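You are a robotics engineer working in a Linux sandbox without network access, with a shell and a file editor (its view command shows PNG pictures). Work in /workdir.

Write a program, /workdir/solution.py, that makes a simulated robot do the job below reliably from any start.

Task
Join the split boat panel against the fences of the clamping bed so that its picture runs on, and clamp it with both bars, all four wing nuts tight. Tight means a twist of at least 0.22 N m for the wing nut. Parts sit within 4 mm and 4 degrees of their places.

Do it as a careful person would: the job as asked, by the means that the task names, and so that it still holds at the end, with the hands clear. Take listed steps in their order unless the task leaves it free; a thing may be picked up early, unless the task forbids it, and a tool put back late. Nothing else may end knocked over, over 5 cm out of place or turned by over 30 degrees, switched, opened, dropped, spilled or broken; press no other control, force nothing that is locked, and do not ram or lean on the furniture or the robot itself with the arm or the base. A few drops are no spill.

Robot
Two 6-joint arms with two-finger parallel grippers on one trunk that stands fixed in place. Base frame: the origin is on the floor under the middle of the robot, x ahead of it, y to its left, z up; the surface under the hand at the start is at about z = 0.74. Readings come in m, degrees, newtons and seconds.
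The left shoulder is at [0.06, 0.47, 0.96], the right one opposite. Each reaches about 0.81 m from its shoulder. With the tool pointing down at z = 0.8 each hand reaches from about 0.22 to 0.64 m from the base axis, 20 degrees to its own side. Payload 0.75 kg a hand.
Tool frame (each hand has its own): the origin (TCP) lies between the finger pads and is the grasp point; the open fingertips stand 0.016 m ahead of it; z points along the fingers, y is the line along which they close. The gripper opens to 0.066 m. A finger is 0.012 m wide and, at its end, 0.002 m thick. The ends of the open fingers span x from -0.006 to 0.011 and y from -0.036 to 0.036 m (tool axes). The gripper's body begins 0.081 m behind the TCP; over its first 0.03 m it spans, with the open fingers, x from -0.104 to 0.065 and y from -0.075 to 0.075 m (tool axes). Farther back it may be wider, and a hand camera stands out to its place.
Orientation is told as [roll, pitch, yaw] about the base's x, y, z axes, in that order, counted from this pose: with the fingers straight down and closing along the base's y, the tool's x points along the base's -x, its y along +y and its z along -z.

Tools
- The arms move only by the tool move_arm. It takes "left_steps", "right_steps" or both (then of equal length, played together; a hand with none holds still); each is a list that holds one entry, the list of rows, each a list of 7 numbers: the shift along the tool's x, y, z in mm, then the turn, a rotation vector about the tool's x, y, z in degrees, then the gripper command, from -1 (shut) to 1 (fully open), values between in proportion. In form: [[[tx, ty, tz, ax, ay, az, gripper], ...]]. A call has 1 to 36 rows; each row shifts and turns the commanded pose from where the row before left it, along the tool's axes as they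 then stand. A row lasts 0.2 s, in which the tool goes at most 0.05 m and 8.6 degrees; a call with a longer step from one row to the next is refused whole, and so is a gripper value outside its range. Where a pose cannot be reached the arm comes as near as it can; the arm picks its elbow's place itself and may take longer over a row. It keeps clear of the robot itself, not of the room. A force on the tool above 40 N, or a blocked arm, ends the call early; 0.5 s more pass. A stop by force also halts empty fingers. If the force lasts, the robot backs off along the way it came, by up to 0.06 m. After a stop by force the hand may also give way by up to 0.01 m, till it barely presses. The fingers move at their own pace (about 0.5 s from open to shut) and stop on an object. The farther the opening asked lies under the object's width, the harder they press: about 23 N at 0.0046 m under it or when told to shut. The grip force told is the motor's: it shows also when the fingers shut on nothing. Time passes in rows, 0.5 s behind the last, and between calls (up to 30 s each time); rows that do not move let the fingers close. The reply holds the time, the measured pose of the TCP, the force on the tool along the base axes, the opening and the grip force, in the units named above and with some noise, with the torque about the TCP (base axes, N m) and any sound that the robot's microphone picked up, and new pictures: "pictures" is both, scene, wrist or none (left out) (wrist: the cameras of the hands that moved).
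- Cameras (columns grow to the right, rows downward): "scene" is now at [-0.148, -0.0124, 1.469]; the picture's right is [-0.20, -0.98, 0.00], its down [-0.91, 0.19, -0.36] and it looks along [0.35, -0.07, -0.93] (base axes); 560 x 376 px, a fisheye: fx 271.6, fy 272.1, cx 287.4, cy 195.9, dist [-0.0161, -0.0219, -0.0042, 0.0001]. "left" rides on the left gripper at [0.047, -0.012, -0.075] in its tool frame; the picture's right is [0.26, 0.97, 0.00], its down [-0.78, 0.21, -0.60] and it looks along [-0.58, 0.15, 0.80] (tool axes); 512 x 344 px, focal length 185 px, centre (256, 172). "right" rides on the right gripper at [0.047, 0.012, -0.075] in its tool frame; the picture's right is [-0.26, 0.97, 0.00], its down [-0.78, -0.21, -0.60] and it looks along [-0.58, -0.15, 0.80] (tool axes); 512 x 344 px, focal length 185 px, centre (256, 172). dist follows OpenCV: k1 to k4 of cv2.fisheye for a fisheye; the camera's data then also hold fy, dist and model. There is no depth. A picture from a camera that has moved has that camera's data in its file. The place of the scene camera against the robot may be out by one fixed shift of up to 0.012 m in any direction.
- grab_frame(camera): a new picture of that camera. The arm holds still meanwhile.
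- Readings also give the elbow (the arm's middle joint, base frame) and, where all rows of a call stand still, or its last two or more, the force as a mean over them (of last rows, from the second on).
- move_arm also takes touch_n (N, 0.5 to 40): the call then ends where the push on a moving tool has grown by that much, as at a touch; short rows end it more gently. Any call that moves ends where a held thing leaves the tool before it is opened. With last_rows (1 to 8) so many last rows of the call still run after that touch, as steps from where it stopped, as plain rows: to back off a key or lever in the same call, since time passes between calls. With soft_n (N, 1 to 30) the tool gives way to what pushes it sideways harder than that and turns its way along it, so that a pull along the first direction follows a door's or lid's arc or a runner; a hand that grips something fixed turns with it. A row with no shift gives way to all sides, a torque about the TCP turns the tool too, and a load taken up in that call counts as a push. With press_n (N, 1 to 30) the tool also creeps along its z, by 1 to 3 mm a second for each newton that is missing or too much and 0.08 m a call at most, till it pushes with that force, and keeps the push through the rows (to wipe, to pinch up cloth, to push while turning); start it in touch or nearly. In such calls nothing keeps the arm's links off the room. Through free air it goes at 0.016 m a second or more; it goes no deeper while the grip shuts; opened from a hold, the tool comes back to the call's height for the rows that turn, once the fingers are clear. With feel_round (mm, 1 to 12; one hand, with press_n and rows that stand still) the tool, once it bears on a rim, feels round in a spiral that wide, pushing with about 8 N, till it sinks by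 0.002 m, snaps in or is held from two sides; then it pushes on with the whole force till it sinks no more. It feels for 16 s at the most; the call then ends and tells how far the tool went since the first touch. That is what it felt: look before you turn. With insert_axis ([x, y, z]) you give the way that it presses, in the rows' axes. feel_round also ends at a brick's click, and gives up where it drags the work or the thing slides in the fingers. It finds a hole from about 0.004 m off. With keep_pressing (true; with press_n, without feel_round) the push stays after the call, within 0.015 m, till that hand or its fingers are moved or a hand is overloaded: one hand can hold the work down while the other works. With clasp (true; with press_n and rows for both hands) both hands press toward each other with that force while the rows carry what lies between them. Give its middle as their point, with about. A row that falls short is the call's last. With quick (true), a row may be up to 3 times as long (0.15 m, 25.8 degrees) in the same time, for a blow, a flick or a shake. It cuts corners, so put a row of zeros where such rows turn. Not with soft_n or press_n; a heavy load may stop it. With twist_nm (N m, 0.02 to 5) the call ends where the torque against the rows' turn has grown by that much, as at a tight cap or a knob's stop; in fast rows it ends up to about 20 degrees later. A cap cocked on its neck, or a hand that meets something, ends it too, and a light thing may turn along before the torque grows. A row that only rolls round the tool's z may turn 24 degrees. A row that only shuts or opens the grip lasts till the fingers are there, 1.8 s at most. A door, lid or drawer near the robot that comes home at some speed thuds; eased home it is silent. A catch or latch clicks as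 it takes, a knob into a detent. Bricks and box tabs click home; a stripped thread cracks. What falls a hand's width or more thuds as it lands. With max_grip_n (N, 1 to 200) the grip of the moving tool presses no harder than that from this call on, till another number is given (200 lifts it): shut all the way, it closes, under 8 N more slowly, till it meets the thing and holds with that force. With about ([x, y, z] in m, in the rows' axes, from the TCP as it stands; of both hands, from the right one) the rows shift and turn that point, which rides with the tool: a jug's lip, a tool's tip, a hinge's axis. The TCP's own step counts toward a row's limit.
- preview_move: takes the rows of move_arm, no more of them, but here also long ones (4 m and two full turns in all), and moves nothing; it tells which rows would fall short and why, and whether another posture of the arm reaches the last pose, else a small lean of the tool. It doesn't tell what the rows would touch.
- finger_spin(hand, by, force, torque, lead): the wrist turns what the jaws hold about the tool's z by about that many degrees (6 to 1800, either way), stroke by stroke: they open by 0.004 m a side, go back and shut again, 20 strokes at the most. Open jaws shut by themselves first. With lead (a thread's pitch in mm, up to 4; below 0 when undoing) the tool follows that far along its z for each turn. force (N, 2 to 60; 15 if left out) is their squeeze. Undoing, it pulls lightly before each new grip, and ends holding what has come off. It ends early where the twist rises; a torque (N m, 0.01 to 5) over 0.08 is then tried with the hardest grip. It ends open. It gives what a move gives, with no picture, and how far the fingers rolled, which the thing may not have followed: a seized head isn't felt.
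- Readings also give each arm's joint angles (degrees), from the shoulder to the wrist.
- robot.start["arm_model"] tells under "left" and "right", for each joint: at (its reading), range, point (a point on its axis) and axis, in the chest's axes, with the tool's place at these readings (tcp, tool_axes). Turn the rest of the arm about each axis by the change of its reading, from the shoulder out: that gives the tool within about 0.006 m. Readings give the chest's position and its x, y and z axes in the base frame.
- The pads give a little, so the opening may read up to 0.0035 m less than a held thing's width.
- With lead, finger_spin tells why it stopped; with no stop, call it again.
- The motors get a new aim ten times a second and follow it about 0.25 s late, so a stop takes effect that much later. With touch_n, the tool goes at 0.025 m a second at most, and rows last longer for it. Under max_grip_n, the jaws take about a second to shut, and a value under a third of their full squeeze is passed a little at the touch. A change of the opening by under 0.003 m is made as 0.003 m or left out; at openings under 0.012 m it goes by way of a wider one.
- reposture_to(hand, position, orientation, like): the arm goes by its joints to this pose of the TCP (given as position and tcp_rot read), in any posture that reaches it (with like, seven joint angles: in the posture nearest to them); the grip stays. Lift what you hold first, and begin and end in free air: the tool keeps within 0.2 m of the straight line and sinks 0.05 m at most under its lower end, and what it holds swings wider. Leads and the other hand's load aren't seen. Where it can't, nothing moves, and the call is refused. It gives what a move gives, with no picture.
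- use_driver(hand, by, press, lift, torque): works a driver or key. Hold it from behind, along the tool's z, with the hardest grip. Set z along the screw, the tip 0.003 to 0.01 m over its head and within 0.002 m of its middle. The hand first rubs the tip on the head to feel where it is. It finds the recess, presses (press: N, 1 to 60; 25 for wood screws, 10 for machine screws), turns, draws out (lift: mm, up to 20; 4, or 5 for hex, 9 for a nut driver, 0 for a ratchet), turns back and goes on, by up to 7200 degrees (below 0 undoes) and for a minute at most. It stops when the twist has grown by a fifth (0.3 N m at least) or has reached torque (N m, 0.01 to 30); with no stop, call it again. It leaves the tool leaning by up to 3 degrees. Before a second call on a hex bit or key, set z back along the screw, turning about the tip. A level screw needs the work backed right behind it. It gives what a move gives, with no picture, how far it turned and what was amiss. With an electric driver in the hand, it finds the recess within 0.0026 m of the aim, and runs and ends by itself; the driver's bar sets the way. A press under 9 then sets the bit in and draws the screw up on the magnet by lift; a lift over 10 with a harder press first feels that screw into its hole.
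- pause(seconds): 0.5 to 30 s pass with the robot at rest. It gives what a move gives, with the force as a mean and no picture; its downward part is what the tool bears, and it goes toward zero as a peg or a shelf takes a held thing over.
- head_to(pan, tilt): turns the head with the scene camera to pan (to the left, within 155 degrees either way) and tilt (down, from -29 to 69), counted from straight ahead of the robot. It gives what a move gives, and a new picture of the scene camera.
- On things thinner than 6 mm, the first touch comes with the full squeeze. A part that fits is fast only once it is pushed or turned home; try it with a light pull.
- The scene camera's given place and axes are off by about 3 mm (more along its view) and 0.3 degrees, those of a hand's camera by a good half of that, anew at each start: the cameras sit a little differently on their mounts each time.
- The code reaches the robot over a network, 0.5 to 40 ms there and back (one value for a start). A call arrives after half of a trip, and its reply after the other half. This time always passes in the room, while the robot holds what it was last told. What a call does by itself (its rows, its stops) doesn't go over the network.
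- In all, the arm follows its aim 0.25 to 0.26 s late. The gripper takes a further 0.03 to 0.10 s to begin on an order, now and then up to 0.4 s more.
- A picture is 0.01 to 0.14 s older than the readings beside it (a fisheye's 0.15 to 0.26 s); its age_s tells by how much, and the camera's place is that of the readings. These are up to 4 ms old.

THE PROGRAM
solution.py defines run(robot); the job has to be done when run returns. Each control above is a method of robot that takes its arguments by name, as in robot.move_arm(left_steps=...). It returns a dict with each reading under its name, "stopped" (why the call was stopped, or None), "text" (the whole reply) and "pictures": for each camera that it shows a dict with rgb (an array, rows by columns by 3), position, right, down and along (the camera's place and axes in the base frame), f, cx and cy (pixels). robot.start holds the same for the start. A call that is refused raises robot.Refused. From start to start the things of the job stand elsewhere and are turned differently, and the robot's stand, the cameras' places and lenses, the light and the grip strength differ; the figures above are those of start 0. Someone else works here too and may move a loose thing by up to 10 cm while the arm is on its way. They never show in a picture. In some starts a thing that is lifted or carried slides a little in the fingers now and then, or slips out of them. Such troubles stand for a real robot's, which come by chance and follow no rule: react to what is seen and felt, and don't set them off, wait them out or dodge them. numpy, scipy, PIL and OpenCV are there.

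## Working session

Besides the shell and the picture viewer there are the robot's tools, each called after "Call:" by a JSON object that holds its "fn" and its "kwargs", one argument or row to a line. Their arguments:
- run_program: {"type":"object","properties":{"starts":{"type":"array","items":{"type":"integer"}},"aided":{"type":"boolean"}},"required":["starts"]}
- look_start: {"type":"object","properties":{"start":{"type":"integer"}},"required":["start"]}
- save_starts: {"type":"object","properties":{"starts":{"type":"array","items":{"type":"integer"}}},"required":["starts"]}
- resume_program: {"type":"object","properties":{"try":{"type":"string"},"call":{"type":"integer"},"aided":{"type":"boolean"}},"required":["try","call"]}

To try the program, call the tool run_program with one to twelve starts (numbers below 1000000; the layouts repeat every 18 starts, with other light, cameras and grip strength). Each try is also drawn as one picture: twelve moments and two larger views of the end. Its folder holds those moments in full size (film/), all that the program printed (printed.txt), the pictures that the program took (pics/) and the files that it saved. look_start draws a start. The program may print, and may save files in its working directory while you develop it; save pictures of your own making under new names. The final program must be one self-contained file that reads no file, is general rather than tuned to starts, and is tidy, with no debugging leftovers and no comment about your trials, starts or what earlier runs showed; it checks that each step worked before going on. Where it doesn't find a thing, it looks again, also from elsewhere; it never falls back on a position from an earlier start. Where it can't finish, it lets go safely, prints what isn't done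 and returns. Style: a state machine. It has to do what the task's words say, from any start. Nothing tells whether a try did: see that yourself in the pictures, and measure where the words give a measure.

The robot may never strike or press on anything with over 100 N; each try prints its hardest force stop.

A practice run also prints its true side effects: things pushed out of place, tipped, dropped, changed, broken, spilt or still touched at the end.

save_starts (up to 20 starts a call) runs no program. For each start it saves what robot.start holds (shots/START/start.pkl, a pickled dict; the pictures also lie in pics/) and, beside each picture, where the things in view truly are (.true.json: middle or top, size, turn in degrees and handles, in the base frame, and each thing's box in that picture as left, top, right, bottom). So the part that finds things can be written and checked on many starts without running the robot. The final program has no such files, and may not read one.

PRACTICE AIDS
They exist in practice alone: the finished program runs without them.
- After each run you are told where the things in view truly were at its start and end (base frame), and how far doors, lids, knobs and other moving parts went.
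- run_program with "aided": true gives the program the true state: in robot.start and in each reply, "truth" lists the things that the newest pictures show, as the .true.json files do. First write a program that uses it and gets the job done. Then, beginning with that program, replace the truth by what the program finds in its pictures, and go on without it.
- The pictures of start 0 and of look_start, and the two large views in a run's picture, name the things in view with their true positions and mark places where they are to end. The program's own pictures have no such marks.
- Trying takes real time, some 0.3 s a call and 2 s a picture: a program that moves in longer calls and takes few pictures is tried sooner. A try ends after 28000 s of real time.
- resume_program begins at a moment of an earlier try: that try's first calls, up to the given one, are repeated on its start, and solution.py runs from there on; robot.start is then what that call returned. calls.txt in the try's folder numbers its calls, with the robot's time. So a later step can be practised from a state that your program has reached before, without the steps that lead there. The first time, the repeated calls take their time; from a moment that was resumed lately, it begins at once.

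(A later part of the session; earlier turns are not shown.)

```bash
cd /workdir; cat src/90_job.py; cat src/70_clamp.py
```

```text
# ------------------------------------------------------------------------------------- the job

MOST_TROUBLES = 20
BAR_SEATS = (55 * MM, -55 * MM)


def piece_error(piece):
    """A piece's shift from its place and its turn from there."""
    home = PIECES[piece.name][1]
    return piece.pose[:3, 3] - home[:3, 3], to_six(inverse(home) @ piece.pose)[3:]


def is_joined(piece):
    """Whether a piece is home.  One that has often been pushed and measured may be a little farther off."""
    offset, turned = piece_error(piece)
    limit = min(1.6 + 0.35 * piece.checks, 3)
    return np.linalg.norm(offset) < limit * MM and np.linalg.norm(turned) < 0.8 * limit * DEG


def is_in_lane(piece):
    """Whether a piece lies on the bed where pushing will bring it home."""
    offset, turned = piece_error(piece)
    return -30 * MM < offset[0] < 14 * MM and -40 * MM < offset[1] < 3 * MM and abs(offset[2]) < 5 * MM \
        and abs(turned[0]) < 3 * DEG and abs(turned[1]) < 4 * DEG and abs(turned[2]) < 10 * DEG


def is_on_studs(bar, x):
    return bar.known and np.linalg.norm(bar.pose[:2, 3] - (x, 0)) < 4 * MM and abs(bar.pose[0, 0]) < 0.03 \
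        and bar.pose[2, 3] < (STUD_TOP + 5) * MM


class Job:
    """The state machine.  Each state is a method that does one step and returns the next state."""

    def __init__(self, robot):
        self.pieces = [Thing(name, model) for name, (model, _) in PIECES.items()]
        self.bars = [Thing('clamping bar', BAR) for _ in BAR_SEATS]
        self.nuts = [Thing('wing nut', NUT) for _ in STUDS]
        self.hands = Clamper(robot, self.pieces + self.bars + self.nuts)
        self.thing, self.goals, self.pushes, self.troubles, self.ready = None, [], 0, 0, False

    def run(self, state=None):
        state = state or self.get_ready
        while state:
            try:
                state = state()
            except Trouble as trouble:
                print(f'Trouble: {trouble}.')
                self.troubles += 1
                state = self.recover if self.troubles <= MOST_TROUBLES else None

    def get_ready(self):
        self.hands.find_bench()
        self.hands.survey(self.hands.things, self.hands.calibrate())
        self.ready = True
        return self.choose

    def choose(self):
        """Pick the next step from what is known."""
        return self.next_for_pieces() or self.next_for_bars() or self.next_for_nuts() or self.finish

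    def next_for_pieces(self):
        for self.thing in self.pieces:
            if not self.thing.known:
                return self.search
            if not is_joined(self.thing):
                return self.push_piece if is_in_lane(self.thing) and self.pushes < 6 else self.lay_piece
            if not self.thing.close:
                return self.check_pieces
        return None

    def next_for_bars(self):
        loose = [bar for bar in self.bars if not any(is_on_studs(bar, x) for x in BAR_SEATS)]
        for x in BAR_SEATS:
            for self.thing in self.bars:
                if is_on_studs(self.thing, x):
                    break
            else:
                self.goals = [(level(x, 0, STUD_TOP * MM, yaw * DEG) @ turn(0, tilt * DEG) @ shift(*-UNDERSIDE),
                               (tilt / 5) ** 2) for yaw in (90, -90) for tilt in range(-24, 25, 3)]
                return self.pick(loose, self.lay_bar)
            if not self.thing.close:
                return self.check_bar
        return None

    def next_for_nuts(self):
        for self.thing in self.nuts:
            if self.thing.stud is not None and not self.thing.twist:
                return self.run_nut_down
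        for x, y in np.array(STUDS) * MM:
            if not any(nut.stud is not None and np.allclose(nut.stud[:2], (x, y)) for nut in self.nuts):
                self.goals = [(level(x, y, STUD_TOP * MM, yaw * DEG), 0) for yaw in range(0, 360, 15)]
                loose = [nut for nut in self.nuts if nut.stud is None]
                return self.pick([nut for nut in loose if nut.known and nut.pose[1, 3] * y > 0] or loose, self.put_nut)
        for self.thing in self.nuts:
            if self.thing.twist < TIGHT:
                return self.tighten_nut
        return None

    def pick(self, things, state):
        """Of like things, go on with the one that is easiest to bring to the goals."""
        self.thing = min(things, key=lambda thing: self.hands.plan(thing, self.goals)[0] if thing.known else 1e3)
        return self.search if not self.thing.known else state if self.thing.close else self.inspect

    def search(self):
        self.hands.search(self.thing)
        return self.choose

    def inspect(self):
        self.hands.inspect(self.thing, 0.15 if self.thing.model is NUT else 0.22)
        return self.choose

    def fetch(self):
        """Take the thing up.  Returns the transfer if it goes to a goal; a relay is finished here."""
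        _, steps = self.hands.plan(self.thing, self.goals)
        if not steps:
            raise Trouble(f'neither arm can bring the {self.thing.name} to its place')
        step = steps[0]
        self.hands.take(step.arm, self.thing, step.hold)
        if step.rest is None:
            return step
        self.hands.bring(step.arm, shift(z=HOVER) @ step.release)
        self.hands.set_down(step.arm, step.release, step.rest)
        return None

    def lay_piece(self):
        home = PIECES[self.thing.name][1]
        self.goals = [(shift(-6 * MM, -gap * MM) @ home, gap / 30) for gap in (14, 20, 27)]
        if step := self.fetch():
            self.hands.bring(step.arm, shift(z=HOVER) @ step.release)
            self.hands.set_down(step.arm, step.release, step.release, 8 * MM * X)
            self.pushes = self.thing.checks = 0
        return self.choose

    def push_piece(self):
        piece, (offset, turned) = self.thing, piece_error(self.thing)
        outline = piece.model.solids[0].rings[0] * (1, 1, 0)
        if offset[0] > 2 * MM and self.pushes:
            self.hands.push(piece, outline[2:].mean(0), -X, offset[0] + 3 * MM, 0)
        elif -offset[0] > max(2 * MM, 0.4 * -offset[1]) or (-offset[0] > -offset[1] and abs(turned[2]) < 1 * DEG):
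            self.hands.push(piece, outline[:2].mean(0), X, -offset[0], (2 + self.pushes) * MM)
        else:
            self.hands.push(piece, outline[1:3].mean(0), Y, -offset[1], (2 + self.pushes) * MM)
        self.pushes += 1
        return self.check_pieces

    def check_pieces(self):
        laid = [piece for piece in self.pieces if piece.known and is_in_lane(piece) or piece is self.thing]
        for piece in laid:
            piece.pose = level(*piece.pose[:2, 3], PIECES[piece.name][1][2, 3], heading(piece.pose[:3, 0]))
            piece.checks += 1
        self.hands.check(laid, (4, 4, 0.15), (0.2, 0.1, 3))
        return self.choose

    def lay_bar(self):
        if step := self.fetch():
            self.hands.lay_on_studs(step.arm, step.release)
        return self.choose

    def check_bar(self):
        self.hands.check([self.thing], (2, 2, 6), (2, 3, 1))
        return self.choose

    def put_nut(self):
        if step := self.fetch():
            self.hands.start_nut(step.arm, step.release)
        return self.choose

    def run_nut_down(self):
        self.hands.turn_nut(self.thing, SNUG)
        return self.choose

    def tighten_nut(self):
        self.hands.turn_nut(self.thing, TIGHT)
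        return self.choose

    def finish(self):
        for arm in self.hands.arms:
            self.hands.park(arm)

    def recover(self):
        hands = self.hands
        for arm in hands.arms:
            if arm.load and arm.width < 4 * MM:
                hands.placed()
                arm.load.known, arm.load = False, None
            if arm.load:
                hands.put_aside(arm)
            elif arm.room(arm.q, hands.obstacles(arm)) < 12 * MM:
                hands.withdraw(arm)
        return self.choose if self.ready else self.get_ready


def run(robot):
    Job(robot).run()
# ------------------------------------------------------------------------------------ clamping

BAR_TOP = (BED_TOP + 2 * THICK) * MM
UNDERSIDE = -THICK / 2 * MM * Z
TAPS = np.r_[[(0, 0)], ring(0, 0, 1.3, 6)[[0, 3, 1, 4, 2, 5]], ring(0, 0, 2.4, 10)] * MM
FINGERTIPS = np.array([0, 0, 15.5]) * MM
FORK_PLAY = 42 * DEG        # from the middle between a nut's wings to the touch of a wing
STROKE_END = np.pi / 2 + FORK_PLAY / 2
SNUG, TIGHT = 0.1, 0.36     # N m


def fork_opening(tool):
    return (27 + 8 * np.sin(lean_of(tool))) * MM


class Clamper(Hands):
    """Puts the bars and the nuts on the studs, and turns the nuts."""

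    def ask_help(self, arm, point):
        """Bring the other hand's camera to look at a point; whether it has a place for that."""
        try:
            self.look_at(self.other(arm), point, 0.18)
        except Trouble:
            return False
        return True

    def hover(self, arm, goal, helped):
        """Hold the load just over a pose and measure it there."""
        arm.settle(shift(z=6 * MM) @ goal @ inverse(arm.load.grip), 2 * MM)
        self.measure_grip(arm, helped)

    def tap(self, arm, goal, point, depth):
        """Lower the load through a pose, aiming with one of its points; how far that sinks beneath."""
        spot, height = carry(arm.load.grip, point), carry(goal, point)[2]
        arm.take_aim(goal @ inverse(arm.load.grip), spot)
        return height - arm.dip(spot, height - depth)

    def guide(self, arm, poses, speed=4 * MM):
        """Lead the load, which touches something, through those of these poses that are in reach."""
        way = [q for pose in poses if (q := arm.joints(pose @ inverse(arm.load.grip), 0.0)) is not None]
        if way and arm.play(way, speed, rest=1, touching=True)['stopped']:
            raise Trouble(f'the {arm.load.name} is stuck')

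    def lay_on_studs(self, arm, entry):
        """Lower the held bar over its studs from the pose `entry`, in which it meets them."""
        bar = arm.load
        seat = level(carry(entry, UNDERSIDE)[0], 0, BAR_TOP - THICK / 2 * MM, heading(entry[:3, 0]))
        self.bring(arm, shift(z=20 * MM) @ entry)
        helped = self.ask_help(arm, seat[:3, 3] + (0, np.sign(self.other(arm).shoulder[1]) * 0.1, 0.03))
        for miss in TAPS[:7]:
            self.hover(arm, entry, helped)
            aimed = shift(*miss) @ entry
            self.tap(arm, aimed, UNDERSIDE, 7 * MM)
            for angle in (1, -2, 1):
                arm.roll(angle * DEG, 1 * DEG)
            self.guide(arm, [blend(aimed, seat, part) for part in (0.35, 0.55)])
            if carry(arm.pose @ bar.grip, UNDERSIDE)[2] < (STUD_TOP - 11) * MM:
                self.guide(arm, [blend(aimed, seat, 0.8), shift(z=-2 * MM) @ seat])
                return self.let_go(arm, seat)
            self.guide(arm, [shift(z=12 * MM) @ entry])
        raise Trouble('the bar does not go over its studs')

    def start_nut(self, arm, entry):
        """Set the held nut on a stud's top at the pose `entry` and turn it till the thread catches."""
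        nut, stud = arm.load, entry[:3, 3]
        self.bring(arm, shift(z=20 * MM) @ entry)
        for miss in TAPS:
            self.hover(arm, entry, False)
            self.tap(arm, shift(*miss) @ entry, np.zeros(3), 6 * MM)
            seated = shift(z=-2 * MM) @ arm.pose @ nut.grip
            self.guide(arm, seated @ turn(2, -np.arange(10, 61, 10) * DEG), 8 * MM)
            low = (arm.pose @ nut.grip)[2, 3]
            if arm.dip(nut.grip[:3, 3], low + 7 * MM) < low + 2.5 * MM:
                arm.dip(nut.grip[:3, 3], low)
                nut.stud = stud
                return self.let_go(arm, level(*stud - 2 * MM * Z, heading((arm.pose @ nut.grip)[:3, 0])))
        raise Trouble('the wing nut does not catch on its stud')

    def fork_places(self, nut):
        """Arms and poses, the most upright first, in which the fingers can turn a nut like a fork."""
        obstacles, found = self.placed(nut) + [(SURROUNDS, ORIGIN)], []
        for arm, lean, azimuth in itertools.product(self.arms, np.arange(0, 46, 3) * DEG, (0, -25, 25)):
            tips = np.r_[nut.stud[:2], BAR_TOP + 4.5 * MM + 16 * MM * np.sin(lean)]
            tool = aim(tips, heading(tips - arm.shoulder) + azimuth * DEG, lean, azimuth * DEG) @ shift(*-FINGERTIPS)
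            q = arm.joints(tool)
            if q is not None and arm.joints(tool @ shift(z=-APPROACH)) is not None:
                found.append((min(arm.strain(tool), 9) + 12 * lean ** 2 + 0.002 * abs(azimuth), arm, q[:5]))
        for _, arm, q in sorted(found, key=lambda option: option[0]):
            if all(arm.room(np.r_[q, roll], obstacles, 30 * MM) > 0 for roll in np.linspace(-2.4, 2.4, 11)):
                yield arm, arm.tool(np.r_[q, 0])

    def find_wings(self, arm, nut):
        """See that a nut is on its stud, and how its wings stand."""
        view = self.register(arm, self.look(arm))
        fits = [fit_pose([view], NUT, level(*nut.stud - drop * MM * Z, yaw * DEG), belief((0.7, 0.7, 2), (2, 2, 15)),
                         self.placed(nut), (3, 2, 1, 1)) for yaw in range(0, 180, 30) for drop in (3, 8)]
        best = max(fits, key=lambda fit: fit.share)
        if best.share < 0.5:
            nut.known, nut.stud, nut.twist = False, None, 0.0
            raise Trouble('a wing nut is no longer on its stud')
        nut.pose = best.pose

    def set_fork(self, nut):
        """Put the open fingers of a hand between a nut's wings."""
        arm, place = next(self.fork_places(nut), (None, None))
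        if arm is None:
            raise Trouble('neither arm can turn a wing nut')
        self.call_on(arm).opening = fork_opening(place)
        self.travel(arm, arm.joints(place @ shift(z=-APPROACH), 0.0), rest=2)
        self.find_wings(arm, nut)
        tool = place @ turn(2, wrap(heading(nut.pose[:3, 0] @ place[:3, :3]) + np.pi / 4, np.pi) - np.pi / 4)
        arm.slide(tool @ shift(z=-APPROACH + 10 * MM))
        arm.settle(tool @ shift(z=-32 * MM), 2 * MM)
        arm.settle(tool)
        return arm

    def regrip(self, arm):
        """Take the fingers back round the outside of a nut's wings, for the next stroke."""
        tool, lift = arm.pose, 16 * MM * np.sin(lean_of(arm.pose))
        height = carry(tool, FINGERTIPS)[2]
        arm.roll(-FORK_PLAY / 2)
        if lift > 2 * MM:
            arm.dip(FINGERTIPS, height + lift, 6 * MM, touching=False)
        arm.grip(60 * MM, 0)
        arm.roll(-STROKE_END - arm.rolled)
        arm.grip(fork_opening(tool), 0)
        if lift > 2 * MM:
            arm.dip(FINGERTIPS, height, 6 * MM, touching=False)

    def turn_nut(self, nut, torque):
        """Turn a nut down stroke by stroke, till it takes that torque."""
        arm = self.set_fork(nut)
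        for stroke in range(18):
            idle = arm.twist
            pace = 23 * DEG if stroke < 9 and not nut.twist else 8 * DEG
            if arm.roll(STROKE_END - arm.rolled, pace, twist_nm=SNUG)['stopped']:
                while arm.twist - idle < torque and arm.rolled < STROKE_END + 40 * DEG:
                    arm.roll(3 * DEG, rest=1)
                if arm.twist - idle >= torque:
                    nut.twist = arm.twist - idle
                    arm.roll(-FORK_PLAY)
                    nut.pose = level(*nut.stud[:2], BAR_TOP, heading(arm.pose[:3, 1]) + np.pi / 2)
                    return self.withdraw(arm)
            self.regrip(arm)
        raise Trouble('a wing nut does not come tight')
```

```bash
cd /workdir; cat src/00_head.py src/40_arm.py
```

```text
"""Join the split boat panel on the clamping bed and clamp it with two bars and four wing nuts.

The program is a state machine (class Job).  Beneath it lie models of the things, a fit of those
models to camera pictures, and a layer that plans and plays moves of the two soft arms.
Poses are 4 x 4 matrices in the bed's frame, in metres; the drawings of the things are in mm.
"""
import functools
import itertools
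from dataclasses import dataclass, field

import cv2
import numpy as np
from scipy.optimize import least_squares, linprog
from scipy.spatial.transform import Rotation

MM = 0.001
DEG = np.pi / 180
X, Y, Z = np.eye(3)
ORIGIN = np.eye(4)


# ------------------------------------------------------------------------------------ geometry

def shift(x=0.0, y=0.0, z=0.0):
    """The pose that shifts.  Like turn and level, it makes a table of poses from a table of numbers."""
    pose = np.zeros(np.broadcast(x, y, z).shape + (4, 4)) + ORIGIN
    pose[..., 0, 3], pose[..., 1, 3], pose[..., 2, 3] = x, y, z
    return pose


def turn(axis, angle):
    """The pose that turns about the x, y or z axis (0, 1, 2)."""
    i, j = (axis + 1) % 3, (axis + 2) % 3
    pose = np.zeros(np.shape(angle) + (4, 4)) + ORIGIN
    pose[..., i, i] = pose[..., j, j] = np.cos(angle)
    pose[..., j, i] = np.sin(angle)
    pose[..., i, j] = -pose[..., j, i]
    return pose


def level(x, y, z, yaw):
    return shift(x, y, z) @ turn(2, yaw)


def to_pose(six):
    """The pose of a shift and a rotation vector."""
    pose = shift(*six[:3])
    pose[:3, :3] = cv2.Rodrigues(np.array(six[3:], float))[0]
    return pose


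def to_six(pose):
    return np.r_[pose[:3, 3], Rotation.from_matrix(pose[:3, :3]).as_rotvec()]


def inverse(pose):
    back = np.eye(4)
    back[:3, :3] = pose[:3, :3].T
    back[:3, 3] = -pose[:3, :3].T @ pose[:3, 3]
    return back


def carry(pose, points):
    return np.asarray(points) @ pose[:3, :3].T + pose[:3, 3]


def frame(axes, origin):
    """The pose with the given (nearly orthogonal) axes and origin."""
    u, _, v = np.linalg.svd(np.array(axes, float).T)
    pose = shift(*origin)
    pose[:3, :3] = u @ v
    return pose


def apart(a, b):
    """Distance and angle between two poses."""
    cosine = (np.sum(a[:3, :3] * b[:3, :3]) - 1) / 2
    return np.linalg.norm(a[:3, 3] - b[:3, 3]), np.arccos(np.clip(cosine, -1, 1))


def blend(a, b, part):
    return a @ to_pose(to_six(inverse(a) @ b) * part)


def unit(vectors):
    return vectors / (np.linalg.norm(vectors, axis=-1, keepdims=True) + 1e-12)


def wrap(angle, period=2 * np.pi):
    return (angle + period / 2) % period - period / 2


def heading(vector):
    return np.arctan2(vector[..., 1], vector[..., 0])


def lean_of(pose):
    """The angle between a pose's z axis and the vertical, up or down."""
    return np.arccos(np.minimum(np.abs(pose[..., 2, 2]), 1))


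def every(*choices):
    """All combinations of the choices, one row of numbers for each list."""
    return np.array(list(itertools.product(*choices)), float).T


def box(x0, x1, y0, y1):
    return [(x0, y0), (x1, y0), (x1, y1), (x0, y1)]


def ring(x, y, radius, corners=16):
    angles = np.arange(corners) * 2 * np.pi / corners
    return np.c_[x + radius * np.cos(angles), y + radius * np.sin(angles)]


# ---------------------------------------------------------------------------------------- arms

DOWN = turn(1, np.pi)
SLACK = np.array([0.12, 1.05, 0.3, 0.1, 0.12, 0.08]) * DEG     # half of each joint's dead band
OFFSET_DOUBT = np.array([1.2, 0.7, 0.7, 2.5, 2.5, 3.0]) * DEG
MOUNT_DOUBT = np.r_[[2 * MM] * 3, [0.15 * DEG] * 3]
FULL_OPENING = 0.066
PAD = np.array([4, 0, 11]) * MM      # where the fingers grip, in the tool's frame


class Trouble(Exception):
    """A step did not go as planned."""


def aim(point, azimuth, lean, roll=0.0):
    """The tool at a point, its fingers leaning from straight down toward an azimuth."""
    return level(*point, azimuth) @ turn(1, np.pi - lean) @ turn(2, roll)


class Linkage:
    """The kinematics of one arm, taken from the robot's own description."""

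    def __init__(self, start, side):
        model = start['arm_model'][side]
        points, axes, at = np.array(model['point']), np.array(model['axis']), np.array(model['at']) * DEG
        used = [0, 1, 3, 4, 5, 6]
        self.low, self.high = np.array(model['range'])[used].T * DEG
        self.low[2], self.low[4] = 22 * DEG, 9 * DEG
        self.sense = np.sign(axes[0, 2])
        self.shoulder = points[1] + start['chest position']
        upper = points[3] - points[1]
        self.upper, self.fore = np.linalg.norm(upper), np.linalg.norm(points[5] - points[3])
        self.hand = np.linalg.norm(model['tcp'] - points[5])
        self.crank = np.arctan2(upper @ np.cross(axes[1], Z), upper[2]) - at[1]

    def elbow(self, q):
        upper = level(*self.shoulder, self.sense * q[0]) @ turn(1, q[1] + self.crank)
        return upper @ shift(z=self.upper) @ turn(1, q[2] - self.crank)

    def forward(self, q):
        wrist = self.elbow(q) @ shift(z=self.fore) @ turn(2, self.sense * q[3]) @ turn(1, q[4])
        return wrist @ turn(2, self.sense * q[5]) @ shift(z=self.hand)

    def backward(self, pose):
        """The joint angles of a pose or of a table of poses, elbow up; NaN out of reach."""
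        wrist = pose[..., :3, 3] - pose[..., :3, 2] * self.hand - self.shoulder
        cosine = (np.sum(wrist ** 2, -1) - self.upper ** 2 - self.fore ** 2) / (2 * self.upper * self.fore)
        bend, azimuth = np.arccos(np.where(np.abs(cosine) < 1, cosine, np.nan)), heading(wrist)
        slope = np.arctan2(np.hypot(wrist[..., 0], wrist[..., 1]), wrist[..., 2]) \
            - np.arctan2(self.fore * np.sin(bend), self.upper + self.fore * cosine)
        rest = turn(1, -slope - bend) @ turn(2, -azimuth) @ pose
        return np.stack([self.sense * azimuth, slope - self.crank, bend + self.crank,
                         self.sense * heading(rest[..., 2]), np.arccos(np.clip(rest[..., 2, 2], -1, 1)),
                         self.sense * np.arctan2(rest[..., 2, 1], -rest[..., 2, 0])], -1)


class Arm:
    """One arm.  Poses are true ones: the readings mended by the calibration."""

    def __init__(self, robot, side):
        self.robot, self.side = robot, side
        self.linkage = Linkage(robot.start, side)
        self.base, self.offsets, self.mount = np.eye(4), np.zeros(6), np.zeros(6)
        self.take(robot.start)
        self.camera = inverse(self.read) @ View(robot.start['pictures'][side]).pose
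        self.opening, self.load, self.tint = FULL_OPENING, None, np.zeros(3)
        self.restart()

    def take(self, reply):
        side = self.side
        self.read = shift(*reply[side + '_position'])
        self.read[:3, :3] = Rotation.from_euler('xyz', reply[side + '_tcp_rot'], degrees=True).as_matrix()
        self.read = self.read @ DOWN
        self.q = np.array(reply[side + '_joint angles'])[[0, 1, 3, 4, 5, 6]] * DEG
        self.width, self.squeeze = reply[side + '_width'], reply[side + '_finger_force']
        self.force, self.moment = (np.array(reply[side + name]) for name in ('_contact_force', '_moment'))
        exact = self.linkage.backward(self.read)
        if np.abs(exact - self.q).max() < 1 * DEG:
            self.q = exact

    def restart(self):
        """The command begins anew from where the arm is."""
        self.command, self.slack, self.bias = self.q.copy(), np.zeros(6), np.zeros(6)

    def mend(self, q, offsets):
        return self.linkage.forward(q + offsets) @ inverse(self.linkage.forward(q))

    @property
    def pose(self):
        return self.base @ self.mend(self.q, self.offsets) @ self.read

    @property
    def shoulder(self):
        return carry(self.base, self.linkage.shoulder)

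    def reach(self, pose):
        """The joint readings at which the tool has a pose, and how far they keep inside their ranges."""
        q = wrap(self.linkage.backward(inverse(self.base) @ pose) - self.offsets)
        spare = np.minimum(q - self.linkage.low, self.linkage.high - q) * (1, 2, 1, 1, 1, 1)
        return q, np.nan_to_num(spare.min(-1), nan=-1)

    def joints(self, pose, margin=3 * DEG):
        q, spare = self.reach(pose)
        return q if spare > margin else None

    def strain(self, poses):
        """How awkward each pose is for the arm; infinite where it is out of reach."""
        q, spare = self.reach(poses)
        cost = (lean_of(poses) / (45 * DEG)) ** 2 + 0.3 * (q[..., 3] / (60 * DEG)) ** 2 + 0.1 * (q[..., 5] / np.pi) ** 2
        cost += (np.maximum(55 * DEG - q[..., 2], 0) / (25 * DEG)) ** 2 + np.maximum(1 - spare / (15 * DEG), 0) ** 2
        return np.where(spare > 5 * DEG, cost, np.inf)

    def tool(self, q):
        return self.base @ self.linkage.forward(q + self.offsets)

    def eye(self, pose):
        """The hand camera's pose when the tool has that one."""
        return pose @ self.camera @ to_pose(self.mount)

    def parts(self, q, opening=None):
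        """The arm's far end as a list of (model, pose)."""
        tool, half = self.tool(q), (self.width if opening is None else opening) / 2
        return [*((model, tool @ shift(y=side * half)) for side, model in FINGERS.items()),
                (PALM, tool), (FOREARM, self.base @ self.linkage.elbow(q + self.offsets))]

    def room(self, q, obstacles, opening=None, load=None):
        """The clearance of the arm and of a load, (model, pose in the tool), at those joint angles."""
        parts = self.parts(q, opening) + ([(load[0], self.tool(q) @ load[1])] if load else [])
        return clearance(np.concatenate([carry(pose, model.skin) for model, pose in parts]), obstacles)

    def line(self, goal, start=None, step=10 * MM):
        """Joint angles along the straight way to a pose."""
        start = self.pose if start is None else start
        distance, angle = apart(start, goal)
        count = int(max(distance / step, angle / (5 * DEG))) + 1
        way = []
        for part in np.arange(1, count + 1) / count:
            pose = blend(start, goal, part)
            pose[:3, 3] = start[:3, 3] + (goal[:3, 3] - start[:3, 3]) * part
            way.append(self.joints(pose, margin=0.0))
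        if any(q is None for q in way) or np.abs(np.diff(way, axis=0)).max(initial=0) > 45 * DEG:
            raise Trouble(f'the {self.side} arm cannot go that way')
        return way

    def pace(self, way, speed, spin):
        """Spread a way of joint angles over rows."""
        way = [self.q, *way]
        fine = [self.q]
        for a, b in zip(way, way[1:]):
            count = int(np.abs(b - a).max() / (2 * DEG)) + 1
            fine += [a + (b - a) * part for part in np.arange(1, count + 1) / count]
        poses = [self.linkage.forward(q) for q in fine]
        rows = np.cumsum([0] + [np.max(np.divide(apart(a, b), (speed, spin))) + 1e-9
                                for a, b in zip(poses, poses[1:])])
        times = np.linspace(0, rows[-1], int(rows[-1]) + 2)[1:]
        return np.transpose([np.interp(times, rows, column) for column in np.transpose(fine)])

    def play(self, way, speed=40 * MM, spin=8 * DEG, rest=0, touching=False, **options):
        """Follow a way of joint angles, taking up each joint's dead band where it turns round."""
        began, expected, commands = self.q, self.q, [self.command]
        for q in self.pace(way, speed, spin):
            moves = np.abs(q - expected) > 0.03 * DEG
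            self.slack = np.where(moves, np.sign(q - expected) * SLACK, self.slack)
            expected = np.where(moves, q, expected)
            commands.append(np.where(moves, q + self.bias + self.slack, commands[-1]))
        reply = self.send(commands + commands[-1:] * rest, **options)
        if not touching and not reply['stopped']:
            lead = self.command - self.q
            moved = np.abs(self.q - began) > np.minimum(SLACK, 0.3 * DEG)
            self.bias = np.where(moved, lead - self.slack, np.clip(self.bias, lead - SLACK, lead + SLACK))
        return reply

    def send(self, commands, **options):
        """Play commanded joint angles as rows."""
        grip = float(np.clip(2 * self.opening / FULL_OPENING - 1, -1, 1))
        rows, poses = [], [self.linkage.forward(q) for q in commands]
        for a, b in zip(poses, poses[1:]):
            step = to_six(inverse(a) @ b)
            turning = np.linalg.norm(step[3:]) / (8.5 * DEG)
            if np.linalg.norm(step[:5]) < 1e-6:
                step[:5], turning = 0, abs(step[5]) / (23.5 * DEG)
            count = int(max(np.linalg.norm(step[:3]) / 0.049, turning)) + 1
            for k in range(count):
                part = to_pose(np.r_[0, 0, 0, step[3:] * k / count])[:3, :3].T @ step[:3]
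                rows.append([*(part / count / MM).tolist(), *(step[3:] / count / DEG).tolist(), grip])
        for first in range(0, len(rows), 36):
            reply = self.robot.move_arm(**{self.side + '_steps': [rows[first:first + 36]]}, **options)
            self.take(reply)
            if reply['stopped']:
                self.restart()
                return reply
        self.command = commands[-1]
        return reply

    def slide(self, goal, speed=20 * MM, **options):
        """Go straight to a pose."""
        reply = self.play(self.line(goal), speed, **options)
        if reply['stopped']:
            raise Trouble(f'the {self.side} arm was stopped: {reply["stopped"]}')

    def settle(self, goal, within=1.5 * MM, tries=3):
        """Creep up to a pose until the readings agree with it."""
        for _ in range(tries):
            distance, angle = apart(self.pose, goal)
            if distance < within and angle < 1 * DEG:
                return
            self.slide(goal, 12 * MM, rest=1)

    def finely(self, goal, point):
        """Joint angles that put a point of the tool where a pose has it, by wrist and shoulder alone."""
        free = np.eye(6)[[1, 3, 4, 5]]

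        def error(change):
            tool = self.tool(self.q + change @ free)
            return np.r_[carry(tool, point) - carry(goal, point), 0.1 * to_six(tool @ inverse(goal))[5]]

        guess = free @ (self.reach(goal)[0] - self.q)
        return self.q + least_squares(error, np.nan_to_num(guess), method='lm').x @ free

    def take_aim(self, goal, point, within=0.2 * MM, tries=4):
        """Turn the wrist so that lowering the shoulder will bring a point of the tool to its place."""
        for _ in range(tries):
            q = self.finely(goal, point)
            if np.abs(q - self.q)[3:].max() < within / self.linkage.hand:
                return
            self.play([np.r_[self.q[:3], q[3:]]], 4 * MM, rest=1)

    def dip(self, point, height, speed=3 * MM, touching=True):
        """Bring a point of the tool toward a height by the shoulder alone; the height that it gets to."""
        here = carry(self.pose, point)
        q = self.q + np.eye(6)[1] * (here[2] - height) / np.linalg.norm((here - self.shoulder)[:2])
        self.play([q], speed, rest=1, touching=touching)
        return carry(self.pose, point)[2]

    def roll(self, angle, pace=23 * DEG, rest=0, **options):
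        """Turn the hand about its fingers by the last joint alone; above 0 is clockwise from above."""
        parts = np.r_[np.linspace(0, 1, 2 + int(abs(angle) / pace)), np.ones(rest)]
        return self.send(list(self.command + np.outer(parts, np.eye(6)[5]) * self.linkage.sense * angle), **options)

    @property
    def rolled(self):
        return self.linkage.sense * self.q[5]

    @property
    def twist(self):
        """The torque against a clockwise roll."""
        return -self.moment @ self.read[:3, 2]

    def grip(self, opening, rest=1, **options):
        self.opening = opening
        return self.send([self.command] * (1 + rest), **options)

    def look(self, in_the_way):
        """A picture of the hand's camera, with the fingers and these other parts masked."""
        view = View(self.robot.grab_frame(camera=self.side)['pictures'][self.side])
        view.read, view.q = view.pose, self.q
        view.pose = self.base @ self.camera_pose(view, self.offsets, self.mount)
        covered = np.zeros(view.free.shape, np.uint8)
        for model, pose in self.parts(self.q)[:2] + in_the_way:
            for solid in model.solids:
                corners = carry(inverse(view.pose) @ pose, solid.corners)
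                if corners[:, 2].min() > 5 * MM:
                    outline = np.clip(view.pixels(corners), -9999, 9999).astype(np.int32)
                    cv2.fillConvexPoly(covered, cv2.convexHull(outline), 1)
        view.free = cv2.dilate(covered, np.ones((7, 7), np.uint8)) == 0
        return view

    def camera_pose(self, view, offsets, mount):
        return self.mend(view.q, offsets) @ view.read @ to_pose(mount)
```

```bash
cd /workdir; cat src/50_cell.py src/55_keep.py
```

```text
# ----------------------------------------------------------------------------- moving and seeing

TABLE_HEIGHT = 0.74
LEVERS = np.array([3, 3, 2, 1.2, 1.2, 0.6])     # how much each joint moves the hand


@dataclass(eq=False)
class Thing:
    """A loose part."""
    name: str
    model: Model
    pose: np.ndarray = None     # where it was last seen or put
    known: bool = False         # it is believed to be there still
    close: bool = False         # that has been seen from close by
    grip: np.ndarray = None     # its pose in the tool's frame, while it is held
    checks: int = 0             # how often it has been measured at its place
    stud: np.ndarray = None     # the top of the stud on which a nut has caught
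    twist: float = 0.0          # the torque to which a nut has been turned


class Cell:
    """The two arms and what is known of the bench: moves that keep clear, looks and calibration."""

    def __init__(self, robot, things):
        self.robot = robot
        self.arms = [Arm(robot, 'left'), Arm(robot, 'right')]
        self.things = things
        self.set_base(shift(-0.6, 0, -TABLE_HEIGHT - BOARD_DROP * MM))

    def set_base(self, pose):
        self.base = pose
        for arm in self.arms:
            arm.base = pose

    def other(self, arm):
        return self.arms[arm is self.arms[0]]

    def nearest_arm(self, point):
        return min(self.arms, key=lambda arm: np.linalg.norm(arm.shoulder - point))

    def placed(self, *but):
        """The bench and the things whose places are known, as (model, pose)."""
        for arm in self.arms:
            if arm.load:
                arm.load.pose = arm.pose @ arm.load.grip
        return [(BENCH, ORIGIN)] + [(thing.model, thing.pose) for thing in self.things
                                    if thing.known and thing not in but]

    def obstacles(self, arm, *but):
        other = self.other(arm)
        return self.placed(arm.load, *but) + [(SURROUNDS, ORIGIN)] + other.parts(other.q)

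    def route(self, arm, goal):
        """A clear way to joint angles, as a list of joint angles; None if none is found."""
        obstacles, load = self.obstacles(arm), arm.load and (arm.load.model, arm.load.grip)

        def rise(q):
            way, room = [q], arm.room(q, obstacles, load=load)
            while room < 24 * MM and len(way) < 7:
                higher = arm.joints(shift(z=10 * MM) @ arm.tool(way[-1]), 0.0)
                if higher is None or (more := arm.room(higher, obstacles, load=load)) < room - 1 * MM:
                    break
                way, room = [*way, higher], more
            return way, (arm.tool(way[-1]), room)

        def clear(a, b):
            for q in np.linspace(a, b, 2 + int(np.abs((b - a) * LEVERS).max() / (5 * DEG))):
                needed = min(room - 2 * MM + 0.15 * apart(arm.tool(q), end)[0] for end, room in ends)
                if arm.room(q, obstacles, load=load) < min(needed, 20 * MM):
                    return False
            return True

        def raised(q, angle):
            return np.minimum(q + np.array([0, -1, 0.3, 0, 0.4, 0]) * angle * DEG, arm.linkage.high - 2 * DEG)

        (up, down), ends = zip(rise(arm.q), rise(goal))
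        for first, second in ((0, 0), (8, 8), (16, 16), (25, 25), (0, 16), (16, 0), (40, 40)):
            way = [up[-1], raised(up[-1], first), raised(down[-1], second), down[-1]]
            if all(clear(a, b) for a, b in zip(way, way[1:])):
                return up[1:] + way[1:3] + down[::-1]
        return None

    def travel(self, arm, goal, rest=1):
        arm.base = self.base
        way = None if goal is None else self.route(arm, goal)
        if way is None:
            raise Trouble(f'no clear way for the {arm.side} arm')
        if arm.play(way, rest=rest)['stopped'] or apart(arm.pose, arm.tool(goal))[0] > 30 * MM:
            raise Trouble(f'the {arm.side} arm was held up on its way')

    def park(self, arm):
        goal = arm.linkage.backward(aim(arm.linkage.shoulder + (0.3, 0, 0.05), 0, 0))
        if np.abs(goal - arm.q)[:5].max() > 5 * DEG:
            self.travel(arm, np.r_[goal[:5], np.clip(arm.q[5], -2, 2)])

    def call_on(self, arm):
        """Make room for an arm."""
        self.park(self.other(arm))
        return arm

    def viewpoints(self, arm, point, distances, leans=(0, 15, 30, 45, 60), row=70):
        """Joint angles from which the hand camera sees a point over the fingertips."""
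        ray = unit(arm.camera[:3, :3] @ (0, (row - 172) / 185, 1))
        outward = heading(point - arm.shoulder)
        found = []
        for distance, lean, roll in itertools.product(distances, leans, range(-180, 180, 30)):
            for azimuth in (0, -50, 50) if lean else (0,):
                pose = aim(point, outward + azimuth * DEG, lean * DEG, (roll + azimuth) * DEG)
                found.append(arm.joints(pose @ shift(*(-ray * distance - arm.camera[:3, 3])), 6 * DEG))
        return [q for q in found if q is not None]

    def look_at(self, arm, point, distance, unlike=(), wary=False):
        """A picture of a point from well above, and from another side than in the views `unlike`."""
        def cost(q):
            way = unit(arm.eye(arm.tool(q))[:3, 3] - point)
            alike = max((way @ unit(view.pose[:3, 3] - point) for view in unlike), default=0)
            return 3 * (1 - way[2]) + 15 * max(alike - 0.85, 0) + 0.25 * np.abs((q - arm.q) * LEVERS).max()

        obstacles = self.obstacles(arm) + [(UNSEEN, ORIGIN)] * wary
        for farther in (1, 1.4, 2):
            for q in sorted(self.viewpoints(arm, point, [distance * farther]), key=cost):
                if arm.room(q, obstacles) > 20 * MM and self.route(arm, q):
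                    self.travel(arm, q, rest=2)
                    return self.look(arm)
        raise Trouble(f'the {arm.side} camera has no place to look from')

    def look(self, arm):
        """A picture, with its light and colour cast judged from the bench."""
        other = self.other(arm)
        view = arm.look(other.parts(other.q))
        pixels = np.stack(np.meshgrid(np.arange(4, 512, 8.0), np.arange(4, 344, 8.0)), -1)
        _, colours, which = cast(self.placed(), view.pose[:3, 3], view.rays(pixels))
        bare = (which == 0) & view.shows(pixels).ravel()
        if bare.sum() > 60:
            arm.tint = np.median(tone(view.sample(pixels, 2.0)).reshape(-1, 3)[bare] - tone(colours[bare]), 0)
        view.tint = arm.tint
        return view

    def find_bench(self):
        """The bench's rough place, from the scene camera."""
        for arm in self.arms:
            self.park(arm)
        for pan, tilt in ((0, 45), (25, 55), (-25, 35)):
            view = View(self.robot.head_to(pan=pan, tilt=tilt)['pictures']['scene'])
            chart = Chart([view], shift(0.55, 0, TABLE_HEIGHT + 30 * MM), (0.4, 0.6), 5 * MM)
            score, pose = chart.correlate(BENCH, (0.14, 0.17), np.arange(-30, 31, 3) * DEG)
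            if score > 0.36:
                self.set_base(shift(z=18 * MM) @ inverse(pose))
                return
        raise Trouble('the clamping bed is not to be seen')

    def calibrate(self, count=9):
        """Find the bench's place and the errors of the arms' readings from pictures, and return these."""
        sightings = []
        for arm in self.arms:
            self.call_on(arm)
            obstacles = self.obstacles(arm) + [(UNSEEN, ORIGIN)]
            free = np.array([q for q in self.viewpoints(arm, np.zeros(3), (0.25, 0.33))
                             if unit(arm.eye(arm.tool(q))[:3, 3])[2] > 0.68 and arm.room(q, obstacles) > 28 * MM])
            chosen = [min(free, key=lambda q: arm.eye(arm.tool(q))[2, 2])]
            while len(chosen) < count:
                spread = np.linalg.norm((free[:, None] - chosen) * LEVERS, axis=2).min(1)
                chosen.append(free[spread.argmax()])
            for q in chosen[:1] + sorted(chosen[1:], key=lambda q: q[5]):
                self.travel(arm, q, rest=2)
                view = self.look(arm)
                fit = fit_pose([view], BENCH, ORIGIN, belief(30, 5), scales=(7, 5, 3, 2, 1, 1))
                if fit.share > 0.35:
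                    sightings.append((arm, view, inverse(view.pose) @ fit.pose, fit.information))
                    self.adjust(sightings)
            if sum(seen_by is arm for seen_by, *_ in sightings) < count / 2:
                raise Trouble(f'the {arm.side} camera does not make out the bed')
        for arm, view, *_ in sightings:
            view.pose = self.base @ arm.camera_pose(view, arm.offsets, arm.mount)
        return [view for _, view, *_ in sightings]

    def adjust(self, sightings):
        """The least-squares calibration."""
        floor = np.diag(np.r_[[0.2 * MM] * 3, [0.04 * DEG] * 3] ** 2)
        weights = [np.linalg.inv(np.linalg.cholesky(np.linalg.inv(information + np.eye(6)) + floor))
                   for *_, information in sightings]
        doubt = np.r_[OFFSET_DOUBT, MOUNT_DOUBT, OFFSET_DOUBT, MOUNT_DOUBT, 0.03, 0.03, 0.005, 0.008, 0.008, 0.1]
        known = np.r_[np.ravel([(arm.offsets, arm.mount) for arm in self.arms]), to_six(inverse(self.base))]
        prior = np.r_[np.zeros(24), known[24:26], TABLE_HEIGHT + BOARD_DROP * MM, 0, 0, known[29]]

        def misfits(values):
            values = prior + values * doubt
            errors = []
            for (arm, view, seen, _), weight in zip(sightings, weights):
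                offsets, mount = values[:24].reshape(2, 2, 6)[self.arms.index(arm)]
                expected = inverse(arm.camera_pose(view, offsets, mount)) @ to_pose(values[24:])
                errors.append(weight @ to_six(inverse(seen) @ expected))
            return np.array(errors)

        def robust(values):
            errors = misfits(values)
            return np.r_[(errors / (1 + np.mean(errors ** 2, 1, keepdims=True) / 4) ** 0.25).ravel(), values]

        best = least_squares(robust, (known - prior) / doubt, method='lm', ftol=1e-4).x
        values = prior + best * doubt
        for arm, (offsets, mount) in zip(self.arms, values[:24].reshape(2, 2, 6)):
            arm.offsets, arm.mount = offsets, mount
        self.set_base(inverse(to_pose(values[24:])))


# ------------------------------------------------------------------------ keeping track of things

SURVEY = np.array([(-150, 170, 10), (0, 250, 10), (60, 400, 10), (-90, 400, 10)]) * MM
LEAST_WORTH = {NUT: 1.0, BAR: 0.62}


def upright_bar(pose):
    """Of a bar's two like poses, the one with its y or z axis up."""
    return pose if pose[2, 1] + pose[2, 2] > 0 else pose @ turn(0, np.pi)


def middle_of(thing):
    return carry(thing.pose, NUT_MIDDLE if thing.model is NUT else np.zeros(3))


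class Lookout(Cell):
    """Finds the loose things and measures where they are."""

    def identify(self, views, things):
        """Look for things anywhere in these pictures.  A doubtful find is only noted as a place to look at."""
        def accept(thing, fit):
            least = LEAST_WORTH.get(thing.model, 0.55)
            if fit and fit.worth > least - 0.3:
                thing.pose, thing.known = upright_bar(fit.pose) if thing.model is BAR else fit.pose, fit.worth > least

        for thing in things:
            if not thing.known and thing.model is not NUT:
                fits = fit_long(views, thing.model, self.placed(), (0, 90) if thing.model is BAR else (0,))
                accept(thing, max(fits, key=lambda fit: fit.worth, default=None))
        nuts = [thing for thing in things if thing.model is NUT and not thing.known]
        for spot in nut_spots(views, self.placed())[:12] if nuts else ():
            fit = fit_nut(views, spot, self.placed())
            if fit and all(np.linalg.norm(carry(fit.pose, NUT_MIDDLE) - middle_of(other)) > 16 * MM
                           for other in self.things if other.known and other.model is NUT):
                accept(nuts[0], fit)
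            nuts = [nut for nut in nuts if not nut.known]
            if not nuts:
                break

    def survey(self, things, views=(), offset=np.zeros(3)):
        """Look over the whole work place for things."""
        views = list(views)
        for arm, side in zip(self.arms, (1, -1)):
            self.call_on(arm)
            for point in SURVEY:
                views.append(self.look_at(arm, (point + offset) * (1, side, 1), 0.24, views[-1:], wary=True))
        self.identify(views, things)

    def inspect(self, thing, distance, count=2, wary=False):
        """Look for a thing around its last place, from several sides."""
        point = middle_of(thing)
        point[2] = from_above(self.placed(thing), point)[0] + 10 * MM
        arm, views = self.call_on(self.nearest_arm(point)), []
        for _ in range(count):
            views.append(self.look_at(arm, point, distance, views, wary))
        thing.known = False
        self.identify(views, [thing])
        thing.close = thing.known and not wary

    def search(self, thing):
        """Find a thing again: first around where it was last, then everywhere."""
        for offset in np.array([(0, 0, 0), (70, -90, 0), (-60, 70, 0)]) * MM:
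            if thing.pose is not None:
                self.inspect(thing, 0.24, 3, wary=True)
            if not thing.known:
                self.survey([thing], offset=offset)
            if thing.known:
                return
        raise Trouble(f'the {thing.name} is not to be seen')

    def track(self, thing, views, millimetres=(5, 5, 1.5), degrees=(2, 1, 3)):
        """Measure a thing that should lie near its known place; the doubts are along its level axes."""
        level_axes = level(*thing.pose[:3, 3], heading(thing.pose[:3, 0]))
        prior = belief(millimetres, degrees, inverse(level_axes) @ thing.pose)
        scales = (3, 2, 1, 1) if max(millimetres) > 3 else (2, 1, 1)
        fit = fit_pose(views, thing.model, thing.pose, prior, self.placed(thing), scales)
        thing.known = fit.share > (0.5 if thing.model is NUT else 0.34) and fit.count > 15
        if not thing.known:
            raise Trouble(f'the {thing.name} is not where it was')
        thing.pose = fit.pose

    def check(self, things, millimetres, degrees):
        """Look at things that have been put on the bed, and measure where they are."""
        point = np.mean([thing.pose[:3, 3] for thing in things], 0)
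        arm = min(self.arms, key=lambda arm: np.linalg.norm(arm.pose[:3, 3] - point))
        view = self.register(arm, self.look_at(self.call_on(arm), point, 0.2))
        for thing in things:
            self.track(thing, [view], millimetres, degrees)
            thing.close = True

    def register(self, arm, view):
        """Trim an arm's calibration, till it next travels, so that the bed is where a picture shows it."""
        about_eye = inverse(view.pose)
        prior = np.linalg.inv(sum(np.linalg.inv(part) for part in (belief(1.5, 0.1), belief(1, 0.4, about_eye))))
        fit = fit_pose([view], BENCH, ORIGIN, prior, self.placed()[1:])
        if fit.count > 25:
            arm.base, view.pose = inverse(fit.pose) @ arm.base, inverse(fit.pose) @ view.pose
            self.base = blend(self.base, shift(*(arm.base @ inverse(self.base))[:2, 3]) @ self.base, 0.3)
        return view

    def measure_grip(self, arm, helped=False):
        """See how the load sits between the fingers; the other hand's camera may help."""
        thing = arm.load
        views = [self.register(each, self.look(each)) for each in [arm] + [self.other(arm)] * helped]
        doubts = (4, 1, 4), (1.5, 8, 6 if thing.model is NUT else 1.5)
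        fits, least = [], 0.45 if thing.model is NUT else 0.22
        for angle, along in ((0, 0), (15, 0), (-15, 0), (0, 12), (0, -12), (30, 0), (-30, 0)):
            grip = shift(*PAD + along * MM * X) @ turn(1, angle * DEG) @ shift(*-PAD) @ thing.grip
            fits.append(fit_pose(views, thing.model, arm.pose @ grip, belief(*doubts, shift(*-PAD) @ grip),
                                 self.placed(thing), (4, 3, 2, 1, 1)))
            if fits[-1].share > least + 0.25:
                break
        best = max(fits, key=lambda fit: fit.share)
        if best.share < least:
            raise Trouble(f'the {thing.name} is not in the fingers as it should be')
        thing.grip = inverse(arm.pose) @ best.pose
```

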